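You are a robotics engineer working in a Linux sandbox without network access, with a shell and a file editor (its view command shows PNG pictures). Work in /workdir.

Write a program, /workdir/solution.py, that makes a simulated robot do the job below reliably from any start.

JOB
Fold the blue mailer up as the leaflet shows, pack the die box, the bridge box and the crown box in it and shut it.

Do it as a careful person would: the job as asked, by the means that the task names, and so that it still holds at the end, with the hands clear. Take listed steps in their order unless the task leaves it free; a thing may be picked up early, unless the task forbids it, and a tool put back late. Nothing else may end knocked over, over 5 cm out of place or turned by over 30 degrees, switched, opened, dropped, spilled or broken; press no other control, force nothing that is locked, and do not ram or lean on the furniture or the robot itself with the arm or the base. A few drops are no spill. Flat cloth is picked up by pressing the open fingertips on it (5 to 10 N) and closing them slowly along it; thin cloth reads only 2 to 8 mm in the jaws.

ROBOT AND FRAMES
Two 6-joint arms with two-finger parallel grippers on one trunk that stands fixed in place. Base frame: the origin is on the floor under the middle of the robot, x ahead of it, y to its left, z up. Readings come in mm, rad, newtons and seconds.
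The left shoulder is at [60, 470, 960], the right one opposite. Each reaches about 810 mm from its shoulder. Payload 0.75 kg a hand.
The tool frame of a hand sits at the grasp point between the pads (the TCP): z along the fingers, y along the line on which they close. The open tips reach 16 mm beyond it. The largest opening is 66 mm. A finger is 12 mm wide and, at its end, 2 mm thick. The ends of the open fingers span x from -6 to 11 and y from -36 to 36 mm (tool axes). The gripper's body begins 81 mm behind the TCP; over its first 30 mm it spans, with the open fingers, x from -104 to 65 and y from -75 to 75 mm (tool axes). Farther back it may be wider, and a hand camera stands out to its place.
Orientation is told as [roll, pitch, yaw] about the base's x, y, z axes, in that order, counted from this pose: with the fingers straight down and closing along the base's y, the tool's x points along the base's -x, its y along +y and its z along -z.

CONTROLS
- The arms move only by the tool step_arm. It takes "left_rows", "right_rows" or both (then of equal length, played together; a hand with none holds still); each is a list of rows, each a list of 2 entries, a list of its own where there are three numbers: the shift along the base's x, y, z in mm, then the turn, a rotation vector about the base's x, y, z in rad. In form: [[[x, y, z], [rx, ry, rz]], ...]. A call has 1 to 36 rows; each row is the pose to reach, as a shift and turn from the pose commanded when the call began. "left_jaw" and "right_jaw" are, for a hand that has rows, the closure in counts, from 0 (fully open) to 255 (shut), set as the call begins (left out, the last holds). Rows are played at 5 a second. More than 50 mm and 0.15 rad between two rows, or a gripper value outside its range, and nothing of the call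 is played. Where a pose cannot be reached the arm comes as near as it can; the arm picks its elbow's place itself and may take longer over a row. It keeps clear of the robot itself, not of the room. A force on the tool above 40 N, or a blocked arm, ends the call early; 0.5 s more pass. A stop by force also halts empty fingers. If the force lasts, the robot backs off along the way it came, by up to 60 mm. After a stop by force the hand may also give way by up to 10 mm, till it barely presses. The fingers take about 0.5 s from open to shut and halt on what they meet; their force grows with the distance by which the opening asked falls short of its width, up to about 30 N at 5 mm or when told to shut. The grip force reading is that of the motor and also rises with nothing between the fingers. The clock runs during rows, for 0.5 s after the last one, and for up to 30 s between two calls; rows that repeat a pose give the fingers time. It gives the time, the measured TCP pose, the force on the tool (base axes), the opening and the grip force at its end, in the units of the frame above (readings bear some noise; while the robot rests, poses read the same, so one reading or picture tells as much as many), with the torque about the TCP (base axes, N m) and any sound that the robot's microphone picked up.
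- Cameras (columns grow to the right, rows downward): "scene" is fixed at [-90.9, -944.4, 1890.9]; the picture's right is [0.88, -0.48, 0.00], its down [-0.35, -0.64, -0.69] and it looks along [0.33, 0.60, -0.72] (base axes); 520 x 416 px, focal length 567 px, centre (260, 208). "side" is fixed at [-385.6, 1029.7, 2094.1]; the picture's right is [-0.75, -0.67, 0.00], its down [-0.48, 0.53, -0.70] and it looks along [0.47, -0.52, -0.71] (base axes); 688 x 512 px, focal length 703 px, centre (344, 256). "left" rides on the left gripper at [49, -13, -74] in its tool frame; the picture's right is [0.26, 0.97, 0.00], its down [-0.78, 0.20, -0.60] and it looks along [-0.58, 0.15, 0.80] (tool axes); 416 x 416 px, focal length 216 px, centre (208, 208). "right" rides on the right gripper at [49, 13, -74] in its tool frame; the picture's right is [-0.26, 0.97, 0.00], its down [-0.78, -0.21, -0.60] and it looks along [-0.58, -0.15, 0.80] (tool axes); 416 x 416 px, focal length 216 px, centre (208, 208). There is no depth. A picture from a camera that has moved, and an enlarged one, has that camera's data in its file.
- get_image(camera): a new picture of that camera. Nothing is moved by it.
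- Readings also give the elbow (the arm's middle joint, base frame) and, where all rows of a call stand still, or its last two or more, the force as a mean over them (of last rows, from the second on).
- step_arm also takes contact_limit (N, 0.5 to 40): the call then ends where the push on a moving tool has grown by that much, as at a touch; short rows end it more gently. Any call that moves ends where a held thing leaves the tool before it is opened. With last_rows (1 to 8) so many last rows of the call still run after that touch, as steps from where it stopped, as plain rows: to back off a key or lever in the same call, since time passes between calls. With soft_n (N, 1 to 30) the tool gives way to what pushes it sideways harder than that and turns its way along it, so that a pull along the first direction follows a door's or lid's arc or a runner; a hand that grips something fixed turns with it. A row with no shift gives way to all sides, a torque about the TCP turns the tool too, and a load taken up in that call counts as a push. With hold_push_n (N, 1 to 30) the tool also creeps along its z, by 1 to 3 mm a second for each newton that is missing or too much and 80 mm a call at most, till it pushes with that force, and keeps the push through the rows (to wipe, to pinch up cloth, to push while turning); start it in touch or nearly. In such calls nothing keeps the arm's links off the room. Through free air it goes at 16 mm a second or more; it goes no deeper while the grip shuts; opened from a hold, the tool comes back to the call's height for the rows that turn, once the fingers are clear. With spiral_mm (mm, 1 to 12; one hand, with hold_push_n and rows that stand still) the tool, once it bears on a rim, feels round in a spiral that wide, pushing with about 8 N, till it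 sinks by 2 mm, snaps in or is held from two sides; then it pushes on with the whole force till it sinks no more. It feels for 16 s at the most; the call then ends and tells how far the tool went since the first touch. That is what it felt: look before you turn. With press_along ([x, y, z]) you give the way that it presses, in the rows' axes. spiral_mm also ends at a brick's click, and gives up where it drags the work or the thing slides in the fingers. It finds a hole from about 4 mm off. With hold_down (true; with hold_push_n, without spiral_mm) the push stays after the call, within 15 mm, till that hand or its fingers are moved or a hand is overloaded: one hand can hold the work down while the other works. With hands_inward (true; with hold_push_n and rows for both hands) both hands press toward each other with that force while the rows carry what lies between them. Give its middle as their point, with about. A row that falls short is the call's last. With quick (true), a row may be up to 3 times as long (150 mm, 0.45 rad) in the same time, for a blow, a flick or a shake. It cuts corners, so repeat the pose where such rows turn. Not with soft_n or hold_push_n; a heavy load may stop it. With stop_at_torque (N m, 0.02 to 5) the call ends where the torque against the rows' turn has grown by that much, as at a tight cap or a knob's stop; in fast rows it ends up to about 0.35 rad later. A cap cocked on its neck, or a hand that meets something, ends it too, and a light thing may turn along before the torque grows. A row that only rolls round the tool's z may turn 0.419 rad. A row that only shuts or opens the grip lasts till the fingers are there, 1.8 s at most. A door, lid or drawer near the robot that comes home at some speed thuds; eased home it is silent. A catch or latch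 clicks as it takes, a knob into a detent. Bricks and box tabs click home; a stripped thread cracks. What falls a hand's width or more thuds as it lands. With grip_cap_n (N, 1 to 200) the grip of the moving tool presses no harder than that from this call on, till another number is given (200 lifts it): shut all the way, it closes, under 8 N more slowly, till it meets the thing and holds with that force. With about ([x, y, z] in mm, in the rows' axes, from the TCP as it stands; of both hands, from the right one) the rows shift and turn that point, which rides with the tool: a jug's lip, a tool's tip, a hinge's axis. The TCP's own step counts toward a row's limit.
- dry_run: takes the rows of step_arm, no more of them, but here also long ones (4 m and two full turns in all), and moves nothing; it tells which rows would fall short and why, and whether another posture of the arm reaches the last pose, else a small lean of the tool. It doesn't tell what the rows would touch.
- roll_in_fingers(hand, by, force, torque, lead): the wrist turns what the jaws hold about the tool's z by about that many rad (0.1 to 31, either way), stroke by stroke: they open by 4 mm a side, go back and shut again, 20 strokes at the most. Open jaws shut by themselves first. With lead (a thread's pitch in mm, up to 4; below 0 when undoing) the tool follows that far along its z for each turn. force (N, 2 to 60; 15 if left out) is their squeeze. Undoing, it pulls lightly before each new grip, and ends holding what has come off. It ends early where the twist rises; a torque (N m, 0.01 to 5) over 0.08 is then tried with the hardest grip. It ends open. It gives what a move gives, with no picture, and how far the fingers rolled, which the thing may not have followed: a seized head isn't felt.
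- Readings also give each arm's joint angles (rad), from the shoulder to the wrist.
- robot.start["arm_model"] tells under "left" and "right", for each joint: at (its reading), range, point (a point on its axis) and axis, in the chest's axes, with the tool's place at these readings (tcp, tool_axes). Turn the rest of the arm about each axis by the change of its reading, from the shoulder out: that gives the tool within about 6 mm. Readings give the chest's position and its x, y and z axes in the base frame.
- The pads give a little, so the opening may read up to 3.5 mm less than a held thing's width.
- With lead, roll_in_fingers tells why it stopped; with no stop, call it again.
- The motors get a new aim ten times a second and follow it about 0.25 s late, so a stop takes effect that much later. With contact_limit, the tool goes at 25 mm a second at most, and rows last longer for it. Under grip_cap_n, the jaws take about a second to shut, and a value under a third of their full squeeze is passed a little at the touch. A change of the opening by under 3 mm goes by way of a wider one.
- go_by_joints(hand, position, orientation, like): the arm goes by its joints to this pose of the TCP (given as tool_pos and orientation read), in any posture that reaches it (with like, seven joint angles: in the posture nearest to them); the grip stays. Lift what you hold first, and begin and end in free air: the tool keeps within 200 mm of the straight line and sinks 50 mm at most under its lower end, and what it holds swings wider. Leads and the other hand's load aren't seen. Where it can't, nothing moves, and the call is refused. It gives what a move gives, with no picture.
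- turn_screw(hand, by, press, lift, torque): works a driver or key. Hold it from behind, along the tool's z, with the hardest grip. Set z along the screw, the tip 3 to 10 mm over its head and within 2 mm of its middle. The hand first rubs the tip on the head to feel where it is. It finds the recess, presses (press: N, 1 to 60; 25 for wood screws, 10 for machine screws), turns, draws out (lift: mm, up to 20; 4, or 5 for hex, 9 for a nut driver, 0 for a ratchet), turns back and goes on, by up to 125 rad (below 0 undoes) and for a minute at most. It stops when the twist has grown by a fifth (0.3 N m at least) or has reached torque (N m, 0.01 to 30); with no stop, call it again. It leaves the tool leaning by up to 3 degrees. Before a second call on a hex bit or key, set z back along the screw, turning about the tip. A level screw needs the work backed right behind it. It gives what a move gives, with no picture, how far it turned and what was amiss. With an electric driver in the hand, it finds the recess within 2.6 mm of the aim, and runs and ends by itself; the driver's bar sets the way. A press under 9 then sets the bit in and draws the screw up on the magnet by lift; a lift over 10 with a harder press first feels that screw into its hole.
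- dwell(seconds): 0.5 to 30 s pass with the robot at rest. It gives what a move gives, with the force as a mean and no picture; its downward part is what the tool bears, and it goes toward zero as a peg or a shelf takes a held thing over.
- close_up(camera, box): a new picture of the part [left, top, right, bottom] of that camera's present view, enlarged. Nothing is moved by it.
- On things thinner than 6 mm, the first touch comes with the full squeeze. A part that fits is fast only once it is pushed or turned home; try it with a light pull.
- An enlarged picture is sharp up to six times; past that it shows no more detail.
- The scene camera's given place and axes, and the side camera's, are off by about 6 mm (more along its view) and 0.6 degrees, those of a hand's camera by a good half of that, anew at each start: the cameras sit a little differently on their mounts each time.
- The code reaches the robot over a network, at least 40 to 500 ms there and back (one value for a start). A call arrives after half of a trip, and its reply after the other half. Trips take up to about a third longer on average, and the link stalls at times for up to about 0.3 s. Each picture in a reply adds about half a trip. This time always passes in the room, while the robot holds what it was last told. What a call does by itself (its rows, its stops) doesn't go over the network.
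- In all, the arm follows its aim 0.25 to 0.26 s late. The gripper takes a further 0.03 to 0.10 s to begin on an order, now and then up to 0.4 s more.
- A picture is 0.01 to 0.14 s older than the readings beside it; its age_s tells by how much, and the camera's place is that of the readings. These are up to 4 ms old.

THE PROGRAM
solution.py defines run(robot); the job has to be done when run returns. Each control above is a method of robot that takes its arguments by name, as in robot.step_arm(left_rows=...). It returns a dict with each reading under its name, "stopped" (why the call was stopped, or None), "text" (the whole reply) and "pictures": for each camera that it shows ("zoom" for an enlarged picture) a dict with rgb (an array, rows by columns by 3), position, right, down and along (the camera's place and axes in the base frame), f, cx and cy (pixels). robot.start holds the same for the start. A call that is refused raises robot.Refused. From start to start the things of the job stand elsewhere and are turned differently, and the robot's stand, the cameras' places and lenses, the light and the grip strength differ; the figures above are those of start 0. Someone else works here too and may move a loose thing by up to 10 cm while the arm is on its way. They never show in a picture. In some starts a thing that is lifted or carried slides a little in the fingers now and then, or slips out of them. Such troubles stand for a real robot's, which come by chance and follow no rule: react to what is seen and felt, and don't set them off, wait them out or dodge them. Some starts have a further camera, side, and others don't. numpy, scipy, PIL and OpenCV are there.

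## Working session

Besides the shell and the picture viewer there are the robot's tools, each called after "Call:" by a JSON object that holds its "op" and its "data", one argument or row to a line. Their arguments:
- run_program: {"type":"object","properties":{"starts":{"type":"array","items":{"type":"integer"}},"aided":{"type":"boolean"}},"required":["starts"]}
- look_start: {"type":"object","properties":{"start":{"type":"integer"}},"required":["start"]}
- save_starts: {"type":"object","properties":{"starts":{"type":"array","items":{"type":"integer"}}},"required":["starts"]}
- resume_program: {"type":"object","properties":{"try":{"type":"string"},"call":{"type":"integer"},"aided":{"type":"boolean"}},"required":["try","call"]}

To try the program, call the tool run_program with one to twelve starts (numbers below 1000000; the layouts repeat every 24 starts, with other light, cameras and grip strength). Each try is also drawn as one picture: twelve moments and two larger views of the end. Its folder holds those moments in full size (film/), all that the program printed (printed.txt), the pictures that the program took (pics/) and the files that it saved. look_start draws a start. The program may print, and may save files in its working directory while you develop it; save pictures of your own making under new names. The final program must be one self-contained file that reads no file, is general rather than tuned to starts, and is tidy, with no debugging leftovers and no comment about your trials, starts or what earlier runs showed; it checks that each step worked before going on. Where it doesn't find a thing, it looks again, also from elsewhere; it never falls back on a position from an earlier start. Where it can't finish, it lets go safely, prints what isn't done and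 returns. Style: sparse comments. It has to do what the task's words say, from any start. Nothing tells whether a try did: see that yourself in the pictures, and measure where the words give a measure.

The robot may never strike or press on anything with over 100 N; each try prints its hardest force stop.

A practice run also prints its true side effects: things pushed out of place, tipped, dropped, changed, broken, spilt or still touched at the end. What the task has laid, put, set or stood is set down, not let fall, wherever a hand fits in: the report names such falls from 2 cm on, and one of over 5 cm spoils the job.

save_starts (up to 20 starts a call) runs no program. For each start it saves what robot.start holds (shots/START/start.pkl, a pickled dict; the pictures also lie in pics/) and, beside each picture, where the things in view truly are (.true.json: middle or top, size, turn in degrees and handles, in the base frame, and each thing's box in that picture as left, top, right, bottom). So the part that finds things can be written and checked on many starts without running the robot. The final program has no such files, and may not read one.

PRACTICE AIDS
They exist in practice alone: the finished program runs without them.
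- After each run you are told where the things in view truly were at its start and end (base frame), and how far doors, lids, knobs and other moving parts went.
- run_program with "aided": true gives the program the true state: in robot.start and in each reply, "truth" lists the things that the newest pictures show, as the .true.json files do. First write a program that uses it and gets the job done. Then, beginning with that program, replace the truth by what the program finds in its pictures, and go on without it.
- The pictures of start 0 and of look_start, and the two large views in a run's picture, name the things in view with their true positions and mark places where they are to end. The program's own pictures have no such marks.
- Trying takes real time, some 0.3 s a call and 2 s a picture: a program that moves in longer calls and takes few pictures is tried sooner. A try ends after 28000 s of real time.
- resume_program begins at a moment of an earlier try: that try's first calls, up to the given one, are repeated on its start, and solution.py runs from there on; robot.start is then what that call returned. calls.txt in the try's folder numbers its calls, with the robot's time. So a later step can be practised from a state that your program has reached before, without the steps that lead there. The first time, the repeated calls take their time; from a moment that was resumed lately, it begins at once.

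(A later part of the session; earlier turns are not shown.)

```bash
cd /workdir; wc src/*.py | tail -40
```

```text
   251   1599  12097 src/arm.py
    79    519   3990 src/calib.py
    20     48   1132 src/e1.py
    33    368   2679 src/e10.py
    16    118    926 src/e11.py
    26    299   2083 src/e12.py
    12     94    799 src/e13.py
     8     63    475 src/e14.py
    10    109    835 src/e15.py
    15    148   1138 src/e16.py
    18    154   1181 src/e17.py
    13    102    719 src/e18.py
    29    220   1648 src/e19.py
    27    108   1832 src/e2.py
     6     56    379 src/e20.py
    35    287   2153 src/e21.py
    29    288   2114 src/e22.py
    35    269   2020 src/e23.py
    23    184   1371 src/e24.py
    27    176   1430 src/e25.py
    17    119    955 src/e3.py
    32    380   2436 src/e4.py
    28    315   2037 src/e5.py
    21    153   1193 src/e6.py
    11     73    636 src/e7.py
    29    303   2222 src/e8.py
     9     87    652 src/e9.py
   119    622   5511 src/eyes.py
    42     75    712 src/head.py
   492   3377  25550 src/job.py
   161    895   6549 src/model.py
   267   1884  13806 src/vision.py
   126   1038   8843 src/x_dev.py
    75    305   4355 src/x_lib.py
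  2141  14835 116458 total
```

```bash
cd /workdir; cat src/job.py
```

```text
# ---------------------------------------------------------------- reaching
def behind(p, R, push, width):
    """The hand's pose that puts the end of the rear finger, as seen along push, at p."""
    return p + R[:, 1] * np.sign(R[:, 1] @ push) * width / 2, R


def sole(R):
    """How far a fingertip's lowest corner lies under its middle."""
    return (5 * abs(R[2, 0]) + 2.2 * abs(R[2, 1])) * UP


def leaning(arm, push, back=(0,), aside=(0,)):
    """Tool axes that close along push, with their rank: leaning back and to the left by these angles, best first."""
    level = np.cross(UP, push)
    axes = [(abs(a - back[0]) + 0.3 * abs(b - aside[0]), turn(-np.radians(a) * level) @ turn(-np.radians(b) * push)
             @ pointing(bearing(push), 90, roll)) for a in back for b in aside for roll in (90, -90)]
    return [(rank + arm.swing(R), R) for rank, R in axes]


def on_platform(p, R):
    points = hand_points(p, R, OPEN)
    return ((points[:, 0] < 205) & (points[:, 2] < 848)).any()


def flatwise(heading, roll):
    """Tool axes, in a flat panel's axes, with the fingers on both its faces."""
    return pointing(heading, 0, 90 + roll)


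HOLDING = 14
ANY_SIDE = (0, 10, -10, 20, -20, 30, -30, 38, -38)


class Reacher(Watcher):
    things = np.zeros((0, 3))

    def other(self, arm):
        return self.right if arm is self.left else self.left

    def hindrance(self, arm, poses, width, touch=(), alone=False, margin=4, mailer=None):
        """What is in the way of these poses, if anything. The fingers may touch the panels named."""
        if arm.room(poses) < 0:
            return 'the joints'
        other = self.other(arm)
        others = hand_points(*other.aim, other.width)
        mailer = mailer or self.mailer
        card, raised = mailer.cloud(), mailer.cloud(touch)
        raised = raised[raised[:, 2] > TABLE + 5]
        for p, R, *_ in poses:
            body = p + BODY @ R.T
            if body[:, 2].min() < TABLE + 8:
                return 'the table'
            if on_platform(p, R):
                return 'the platform'
            if not alone and min(body_gap(others, p, R), finger_gap(others, p, R, width)) < 22:
                return 'the other hand'
            if body_gap(card, p, R) < margin + 2 or finger_gap(raised, p, R, width) < margin:
                return 'the card'
            if min(body_gap(self.things, p, R), finger_gap(self.things, p, R, width)) < margin:
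                return 'another thing'

    def over(self, arm, p, R, height):
        p = np.r_[p[:2], max(p[2], TABLE + height)]
        while arm.joints(p, R)[2] < arm.LOW[2] + 0.05:
            p = p + 5 * unit((arm.shoulder - p) * [1, 1, 0])
        for _ in range(8):
            R = arm.pose(np.clip(arm.joints(p, R), arm.LOW + 0.03, arm.HIGH - 0.03))[1]
        return p, R

    def travel(self, arm, p, R, width):
        """Up, across by the lowest clear way, and down to the pose."""
        self.let_go(arm, 0)
        shares = np.linspace(0, 1, 14)
        for margin, height, straight in itertools.product((10, 2), (25, 50, 90, 130, 180, 250), (True, False)):
            a, b = (arm.joints(*self.over(arm, *end, height)) for end in (arm.aim, (p, R)))
            way = [arm.between(a, b, t) if straight else arm.pose(a + t * (b - a)) for t in shares]
            if not self.hindrance(arm, way, max(width, arm.width), margin=margin):
                break
        else:
            raise NoWay(f'the {arm.name} hand has no clear way')
        start, *way = way[::13] if straight else way
        if abs(width - arm.width) < 3:
            return self.move({arm: [start, *way, (p, R)]})
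        self.move({arm: [start]})
        self.move({arm: [*way, (p, R)]}, jaws={arm: width})

    def let_go(self, arm, rise=30):
        p, R = arm.aim
        if arm.force.any() or rise:
            self.move({arm: [(p, R), (p + rise * unit(0.2 * UP - R[:, 2]), R)]})

    def stand_back(self, arm):
        R = pointing(-60 * arm.side, 75)
        self.travel(arm, np.r_[360, self.mailer.p[1] + 270 * arm.side, TABLE + 150], R, arm.width)

    def overlook(self, arm, turned=0):
        """Takes the open hand to where its camera has the whole mailer before it."""
        for distance, dip, heading in itertools.product((220, 270, 330), (85, 70), (75, 95, 55)):
            pose = self.viewpoint(arm, pointing(-(heading + turned) * arm.side, dip), self.mailer.at(0, 10 * arm.side, 30), distance)
            if not self.hindrance(arm, [pose], OPEN, margin=25):
                return self.travel(arm, *pose, OPEN)

    def look(self, arm, moved=None, shift=6):
        """Finds anew how the mailer lies; moved: the angles that some creases are now thought to have."""
        self.mailer = self.mailer.folded(moved or {})
        sigma = unsure(shift, shift / 2, creases=2)
        sigma[[5 + INDEX[name] for name in moved or ()]] = 0.22
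        for turned in (0, 30, -30):
            if arm:
                self.overlook(arm, turned)
            views = [self.fixed_view(name, self.mailer.at(40, 0, 50), 260) for name in self.trusted]
            views += [self.hand_view(hand) for hand in self.arms if hand is arm or not arm]
            for lost in (False, True):
                m, seen = self.mailer.copy(), [copy.copy(view) for view in views]
                if lost:
                    m = locate(m, seen, m.yaw + np.radians(np.arange(-60, 61, 5)))[0]
                estimate(m, seen, sigma)
                self.saw(m, seen)
                if share_found(seen) > 0.4:
                    self.mailer = m
                    return m
        raise Trouble('the mailer was lost from sight')

    def press(self, arm, p, R, force=21):
        self.travel(arm, p + 8 * UP, R, HOLDING)
        self.move({arm: [(p, R), (p, R, -force * UP)]}, speed=40)

    def stances(self, arm, spots):
        """Poses, best first, in which both fingertips press on one of these spots of the flat card."""
        options = []
        for k, spot in enumerate(spots):
            p = self.mailer.at(*spot, CARD / 2)
            if arm.force.any() and np.linalg.norm(p - arm.p) < 15:
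                options.append((-9, arm.aim))
            for aside, dip, roll in itertools.product((-40, -20, 0, 20, 40), range(35, 91, 5), (0, -70, 70)):
                R = pointing(bearing(p - arm.shoulder) + aside, dip, roll)
                if arm.room([(p, R)]) > 0 and not on_platform(p - 30 * UP, R):
                    rank = 6 * k + abs(aside) / 5 + abs(dip - 65) / 3 + abs(roll) / 7
                    options.append((rank, (p + sole(R) + abs(R[2, 1]) * HOLDING / 2 * UP, R)))
        return [pose for _, pose in sorted(options, key=lambda option: option[0])
                if not self.hindrance(arm, [pose], HOLDING, alone=True)]

    def hold(self, arm, spots):
        for stance in self.stances(arm, spots):
            if not self.hindrance(arm, [stance], HOLDING, margin=8):
                return self.press(arm, *stance, force=10)
        raise NoWay('there is no place to hold the mailer down')

    def arrange(self, arm, options, plan, width, moved, spots):
        """Takes the best option whose plan (hand poses, the mailer's states) is clear and leaves the other hand room.

        That hand is put to press on one of the spots, or stands back if there are none; with None it stays."""
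        other, clear = self.other(arm), {}
        stances = functools.cache(lambda: self.stances(other, spots) if spots else [other.aim if spots is None else None])
        options = [option for _, option in sorted(options, key=lambda option: option[0])]

        def work(option):
            poses, states = plan(option)
            why = arm.room(poses) < 0 and 'the joints'
            for pose, m in zip(poses, states):
                why = why or self.hindrance(arm, [pose], width, moved, alone=True, mailer=m)
            self.why(why, poses)
            card = np.vstack([m.cloud() for m in states])[::2]
            return not why and (card[card[:, 2] > TABLE + 6], np.vstack([hand_points(*pose[:2], width) for pose in poses]))

        def gap(pose, card, hand):
            return min(min(body_gap(points, *pose), finger_gap(points, *pose, HOLDING)) + bonus
                       for points, bonus in ((card, 99 if spots is None else 18), (hand, 0)))

        for need in (35, 22):
            for k, option in enumerate(options):
                if k not in clear:
                    clear[k] = work(option)
                for stance in stances() if clear[k] else ():
                    if stance is None:
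                        if gap(other.aim, *clear[k]) < 60:
                            self.stand_back(other)
                        self.let_go(other, 30 * other.force.any())
                        return option
                    if gap(stance, *clear[k]) > need:
                        self.chosen(arm, plan(option)[0], stance, gap(stance, *clear[k]))
                        if spots and not (other.force.any() and np.allclose(stance[0], other.aim[0])):
                            if body_gap(hand_points(*arm.aim, arm.width), stance[0] + 40 * UP, stance[1]) < 70:
                                self.stand_back(arm)
                            self.press(other, *stance)
                        return option
        raise NoWay(f'the hands cannot get at the {moved[0]}')


# ---------------------------------------------------------------- folding
HANDLE = 'back_ear', 1
BASE = [(-10, -45), (15, -45), (25, -60), (25, -75), (20, -105), (0, -135), (0, -195)]


class Folder(Reacher):
    def unpinch(self, arm, width=30, away=30):
        self.grip(arm, width)
        p, R = arm.aim
        self.move({arm: [self.over(arm, p - away * R[:, 2], R, p[2] - TABLE + 0.8 * away)]}, speed=100)

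    def take(self, arm, name, spots, headings, states, holds=(), touch=(), width=36):
        """Pinches a panel at one of these spots; gives the poses that carry it through these states of the mailer.

        headings: ways that the fingers may point in the flat panel, best first."""
        def plan(option):
            spot, grasp = option
            poses = [(m.on(name, *spot), m.frames()[0][INDEX[name]] @ grasp) for m in states]
            line = spot - np.arange(80)[:, None] * grasp[:2, 2]
            depth = np.any([_inside(INDEX[n], line, 0.1) for n in (name, *touch)], 0).sum()
            edge, R = self.mailer.on(name, *line[depth - 1]), poses[0][1]
            return [(edge + k * R[:, 2], R) for k in (-9, 0.6 * depth)] + poses, [self.mailer] * 2 + states

        options = [(10 * i + 4 * k + arm.swing(plan((spot, grasp))[0][0][1]), (spot, grasp))
                   for i, spot in enumerate(spots) for k, heading in enumerate(headings)
                   for grasp in (flatwise(heading, 0), flatwise(heading, 180))]
        before, first, *poses = plan(self.arrange(arm, options, plan, 6, [name, *touch], holds))[0]
        self.travel(arm, *before, width)
        self.move({arm: [first, poses[0]]}, speed=70)
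        self.settle(arm, within=2)
        self.grip(arm, 0)
        if arm.width < 0.7:
            raise Trouble(f'the pinch missed the {name}')
        return [(*pose, m) for pose, m in zip(poses, states)]

    def carry(self, arm, steps, speed=80):
        self.move({arm: [(p, R) for p, R, _ in steps]}, speed=speed)
        self.mailer = steps[-1][2].copy()
        self.probe_all(arm, self.mailer)

    def between(self, start, end, steps):
        """States of the mailer on the way from some crease angles to others."""
        return [self.mailer.folded({name: start.get(name, self.mailer[name]) * (1 - t) + end[name] * t for name in end})
                for t in np.linspace(0, 1, steps + 1)]

    def slide(self, m, x, y, yaw):
        """States of the mailer on the way to another place."""
        states, spin = [], (yaw - m.yaw + np.pi) % (2 * np.pi) - np.pi
        for t, up in ((0, 0), (0.05, 2), (0.5, 2), (1, 2), (1, 0)):
            states.append(m.copy())
            states[-1].p, states[-1].R = m.p + np.r_[t * ([x, y] - m.p[:2]), up], turn(t * spin * UP) @ m.R
        return states

    def shift(self, arm, *place):
        """Slides the blank to this place by its ear."""
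        self.carry(arm, self.take(arm, HANDLE, [(95, 115)], (-90, -75, -105, -60, -120), self.slide(self.mailer, *place)))
        self.unpinch(arm)

    def twist_ear(self, arm, s):
        ear, leaned = ('front_ear', s), self.mailer['front']
        states = self.between({'front': 88}, {'front': 88, ear: 158}, 8)
        steps = self.take(arm, ear, [(-100, 123 * s)], (0, -15 * s, 15 * s), states, [(10, -195)], ['front'], width=26)
        self.carry(arm, steps)
        self.carry(arm, steps[:3:-1])
        self.unpinch(arm, 16, 35)
        return {ear: 79, 'front': leaned}

    def hook(self, arm, s, holds):
        """Pinches a side by its inner wall, bends that over into a hook and then lifts the outer wall with it."""
        inner, top, outer = ('inner', s), ('top', s), ('outer', s)

        def bent(rise, total):
            return {outer: rise, top: 0.6 * total, inner: 0.4 * total}

        for total in range(150, 70, -10):
            rise = min(92, 0.47 * total + 26)
            states = self.between({}, bent(4, total), 4) + self.between(bent(4, total), bent(rise, total + 4 - rise), 5)[1:]
            states.append(self.mailer.folded(bent(0.51 * rise, 0.5 * total)))
            try:
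                steps = self.take(arm, inner, [(0, 205 * s)], [-90 * s + k for k in ANY_SIDE], states, holds,
                                  [top, ('front_ear', s), ('back_ear', s)])
            except NoWay:
                continue
            print('hook', total, rise)
            for part in (steps[:5], steps[5:-1], steps[-1:]):
                self.carry(arm, part, 60)
            self.unpinch(arm)
            self.mailer[top] = 3
            return {outer: 0.49 * rise, inner: 0.45 * total, ('back_ear', s): 83}
        raise NoWay('the side wall is out of reach')

    def push_ear(self, arm, ear):
        """Pushes a standing back ear round against its wall with the shut fingers."""
        m, s = self.mailer, ear[1]
        angles = np.r_[m[ear] - 16, np.linspace(m[ear], 178, 8)]
        rim = EDGES[EDGES[:, 0] == INDEX[ear], 1:3]

        def plan(R):
            poses = []
            for angle in angles:
                axes, origin = (part[INDEX[ear]] for part in m.folded({ear: angle}).frames())
                p = origin + axes @ [97, 122 * s, -CARD / 2 - 3]
                while finger_gap(origin + rim @ axes[:, :2].T, p, R, 0) < 1.5:
                    p = p - axes[:, 2]
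                poses.append((p, R))
            return poses, [m.folded({ear: max(a, m[ear])}) for a in angles]

        ahead = np.degrees(m.yaw)
        options = [(abs(k - 65) + abs(dip - 33) + abs(roll) / 20, pointing(ahead - s * k, dip, roll))
                   for k in (45, 55, 65, 75) for dip in (22, 28, 35, 45) for roll in (0, 45, -45, 90, -90)]
        poses = plan(self.arrange(arm, options, plan, 0, [ear, 'back'], None))[0]
        p, R = poses[0]
        self.travel(arm, p - 35 * R[:, 2], R, 0)
        for part in (poses[:5], poses[5:] + poses[-1:]):
            self.move({arm: part}, speed=60)
            self.probe_all(arm, m)
        self.move({arm: poses[:5:-1] + [(poses[6][0] - 70 * R[:, 2], R)]}, speed=80)

    def bar(self, arm, s, width=14):
        """Draws the front ear upright with the side of the fingers, and stays lying across both ears of this side."""
        m, ears = self.mailer, [('front_ear', s), ('back_ear', s)]
        angles = np.linspace(m['front'], 91, 4)

        def plan(R):
            down, ahead = (R[:, k] * np.sign(R[:, k] @ way) for k, way in ((0, -UP), (1, -m.R[:, 0])))
            keel = -24 * R[:, 2] + 13.6 * down + (width / 2 + 2.4) * ahead
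            poses = [(m.folded({'front': a}).on(ears[0], -108, 129 * s) - keel, R) for a in angles]
            return [(poses[0][0] + 14 * UP, R)] + poses, [m.folded({'front': a}) for a in (angles[0], *angles)]

        ahead = np.degrees(m.yaw)
        options = [(abs(k - 86) + abs(dip - 22) + roll / 20, pointing(ahead - s * k, dip, roll))
                   for k in (90, 82, 74, 66) for dip in (17, 22, 28, 34) for roll in (0, 180)]
        above, *poses = plan(self.arrange(arm, options, plan, width, ears, None))[0]
        self.travel(arm, *above, width)
        self.settle(arm)
        self.probe_all(arm, m)
        self.move({arm: [poses[0], (poses[0][0] - UP, above[1], -3 * UP)]}, speed=30)
        self.probe_all(arm, m)
        self.move({arm: [(p - UP, R, -3 * UP) for p, R in poses]}, speed=25)
        self.probe_all(arm, m)
        p, R = poses[-1]
        self.move({arm: [(p - UP, R, 2 * m.R[:, 0] - 5 * UP), (p - UP, R, -8 * UP)]}, speed=20, rest=1)
        self.probe_all(arm, m)
        m['front'] = 90

    def break_back(self, arm):
        """Works the back crease by the ear; then the other hand keeps the mailer from tipping back."""
        for most, ear in itertools.product((88, 80, 72), (62, 75, 50)):
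            up = self.between({HANDLE: ear}, {'back': most, HANDLE: ear}, 6)
            try:
                self.carry(arm, self.take(arm, HANDLE, [(99, 116)], (-105, -95, -115, -85, -125), up + up[5:2:-1], ()))
            except NoWay:
                continue
            print('break', most, ear)
            self.hold(self.other(arm), BASE)
            self.unpinch(arm)
            return {'back': 0.53 * most - 13, HANDLE: ear}
        raise NoWay('the back ear is out of reach')

    def raise_back(self, arm):
        """Pinches the lid and holds the back wall nearly up; gives the step that stands it upright."""
        states = self.between({}, {'back': 78, 'lid': 7}, 4) + [self.mailer.folded({'back': 88, 'lid': 7})]
        steps = self.take(arm, 'lid', [(180, 72), (195, 72), (212, 72)], (-120, -130, -110, -100), states, None, [('wing', 1)])
        self.stand_back(self.other(arm))
        self.carry(arm, steps[:-1])
        self.move({arm: [(*arm.aim, -3 * UP)]})
        return steps[-1]

    def roll(self, arm, s, holds, width=58):
        """Pushes a hooked side over the ears with the leading finger, till the hand straddles the wall."""
        m, inward = self.mailer, -s * self.mailer.R[:, 1]
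        inner, top, outer = ('inner', s), ('top', s), ('outer', s)
        bent = m[top] + m[inner]
        way = [(m[outer] + t * (86 - m[outer]), bent + t * (88 - bent)) for t in (0, 0, 0.2, 0.4, 0.6, 0.8, 1)]
        way += [(87, total) for total in (100, 115, 130)]
        states = [m.folded({outer: a, top: m[top] + (total - bent) / 2, inner: m[inner] + (total - bent) / 2}) for a, total in way]

        def plan(R):
            poses = []
            for k, state in enumerate(states):
                lean = turn(np.radians(np.interp(k, (3, 7), (12, 0))) * np.cross(inward, UP)) @ R
                tip, edge = (state.on(inner, -6, v * s, -CARD / 2) for v in (203, 223))
                face = unit(lean[:, 2] - 0.43 * inward)
                tip = min(tip, edge + 20 * face, key=lambda p: p @ inward)
                poses.append(behind(tip - (2 + 12 * (k == 0)) * inward, lean, -inward, width))
            poses.append((m.at(-6, s * (HALF_V - 3.5), 27), R))
            return poses, states + states[-1:]

        options = leaning(arm, inward, (2, 5, 8), [s * -k for k in (12, 18, 6, 25, 0, 32)])
        poses = plan(self.arrange(arm, options, plan, width, [inner, top, outer, ('front_ear', s), ('back_ear', s)], holds))[0]
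        self.travel(arm, *poses[0], width)
        for a, b in ((1, 5), (5, 7), (7, 9), (9, None)):
            self.move({arm: poses[a:b]}, speed=60)
        self.settle(arm)
        self.grip(arm, 17)

    def arc(self, name, u, v, degrees, w=0.0):
        """Where a point of the flat blank would be with that panel's crease at this angle."""
        return self.mailer.folded({name: degrees}).on(name, u, v, w)

    def outward(self, name):
        return self.mailer.R @ np.cross(UP, AXIS[INDEX[name]])

    def family(self, name):
        return [n for n, moves in zip(NAMES, MOVES[:, INDEX[name]]) if moves]

    def flip(self, arm, name, u, v, most=52, press=17):
        """Raises a flat panel: one fingertip presses behind its crease, the other closes on its edge, and the hand rocks over."""
        out = self.outward(name)

        def at(R, angle, away=0.0, width=OPEN):
            R = turn(np.radians(angle) * np.cross(out, UP)) @ R
            pivot = self.mailer.at(u, v, CARD / 2) + (away - OPEN) * out + max(0, -OPEN * sin(angle)) * UP
            return behind(pivot + sole(R), R, out, width)

        def plan(R):
            return [at(R, -5, 7), at(R, most / 2), at(R, most)], [self.mailer.folded({name: a}) for a in (0, most / 2, most)]

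        R = self.arrange(arm, leaning(arm, -out, (2.4,), ANY_SIDE), plan, OPEN, self.family(name), ())
        p, leaned = at(R, -5, 7)
        self.travel(arm, p + 4 * UP, leaned, OPEN)
        self.settle(arm)
        self.move({arm: [(p - UP, leaned, -2 * UP), (p - UP - 12 * out, leaned, -1.5 * UP - out)]}, speed=30)
        self.mailer.p += min(0, (arm.p - p) @ out + 7) * out
        self.move({arm: [(*at(R, 0), -3 * UP), (*at(R, 0), -press * UP)]}, speed=30)
        tilt = 0
        for _ in range(4):
            # The inner fingertip has to bear the load, with the outer one just touching the table.
            excess = -OPEN * arm.R[2, 1] * np.sign(arm.R[:, 1] @ out) - 2.5
            if abs(excess) < 0.3:
                break
            tilt += 1.2 * np.degrees(excess / OPEN)
            self.move({arm: [(*at(R, tilt), -press * UP)]})
        self.grip(arm, 0, grip_cap_n=9)
        if arm.width > 50:
            self.move({arm: [(*at(R, a, 0, arm.width), (3 * (a == most) - press) * UP) for a in (4, 12, 30, most)]}, speed=50)
        rest = 0.9 * most - 22 if arm.width > 50 else self.mailer[name]
        self.glimpse(f'flip {excess:.1f}', arm, name)
        self.grip(arm, OPEN, grip_cap_n=200)
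        p, R = arm.aim
        self.move({arm: [(p, R), (p + 12 * out + 8 * UP, R), (p + 20 * out + 45 * UP, R)]}, speed=80)
        return {name: rest}

    def sweep(self, arm, name, u, v, spots, most, width=30):
        """Pushes a raised panel over by its edge with one finger behind it, and lets it come back."""
        out = self.outward(name)
        hinge = self.mailer.on(name, *np.where(AXIS[INDEX[name]][:2], (u, v), PIVOT[INDEX[name]][:2]))
        start = np.clip(22, self.mailer[name] - 10, self.mailer[name])
        gap = self.arc(name, u, v, start)[2] - TABLE - 3

        def at(R, angle, away=0.0, up=0.0):
            along = unit(R[:, 2] - np.cross(UP, out) * (R[:, 2] @ np.cross(UP, out)))
            inward = unit(hinge - self.arc(name, u, v, angle))
            depth = min(22, gap / abs(along[2]) + max(0, angle - 45) / 2)
            p = self.arc(name, u, v, angle, -CARD / 2) + depth * (along if along @ out > inward @ out else inward)
            return behind(p + sole(R) + away * out + up * UP, R, -out, width)

        def plan(R):
            angles = np.linspace(start, most, 5)
            return [at(R, a, 9 * (a == start)) for a in angles], [self.mailer.folded({name: a}) for a in angles]

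        leans = (25, 30, 20, 15, 10) if start < 22 else (15, 20, 10, 25, 5)
        R = self.arrange(arm, leaning(arm, -out, leans, ANY_SIDE), plan, width, self.family(name), spots)
        self.travel(arm, *at(R, start, 9), width)
        way = [at(R, start, 2)] + [at(R, a) for a in np.r_[np.arange(start + 8, most, 12), most, most]]
        way += [at(R, a) for a in np.linspace(most, 0.45 * most, 6)] + [at(R, 0.42 * most, 5, 35)]
        self.move({arm: way}, speed=70)
        return {name: 0.47 * most}


# ---------------------------------------------------------------- the job
LEFT_INNER, LEFT_OUTER = ('inner', 1), ('outer', 1)


class Job(Folder):
    def astray(self, shift, twist):
        x, y, yaw = self.station
        return np.linalg.norm(self.mailer.p[:2] - [x, y]) > shift or abs(self.mailer.yaw - yaw) > np.radians(twist)

    def next_fold(self):
        """The step that the mailer needs next, as a name, an action and its arguments."""
        m, arm = self.mailer, self.left
        if m['back'] < 15:
            if m[HANDLE] < 11:
                return 'raise the left back ear', self.flip, arm, HANDLE, 84, 137.3
            if m[HANDLE] < 48:
                return 'fold the left back ear', self.sweep, arm, HANDLE, 84, 137.3, [(0, -20), (0, -60), (0, -110), (0, -195)], 135
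            if self.astray(22, 7):
                return 'bring the blank into place', self.shift, arm, *self.station
            if m[LEFT_INNER] < 11:
                return 'raise the left inner wall', self.flip, arm, LEFT_INNER, 0, 223.2
            if m['front'] < 11:
                return 'raise the front wall', self.flip, arm, 'front', -121.5, 35
            if m['front'] < 61 and max(m['front_ear', s] for s in (1, -1)) < 20:
                return 'fold the front wall', self.sweep, arm, 'front', -121.5, 30, [(45, -60), (40, -75), (30, -110), (20, -135)], 149
            for s in (1, -1):
                if m['front_ear', s] < 66:
                    return 'fold the front ears', self.twist_ear, arm, s
            return 'fold the back wall', self.break_back, arm
        if m[LEFT_INNER] < 40:
            return 'fold the left inner wall', self.sweep, arm, LEFT_INNER, 0, 223.2, BASE, 118
        if m[LEFT_OUTER] < 33:
            return 'fold the left outer wall', self.hook, arm, 1, BASE
```

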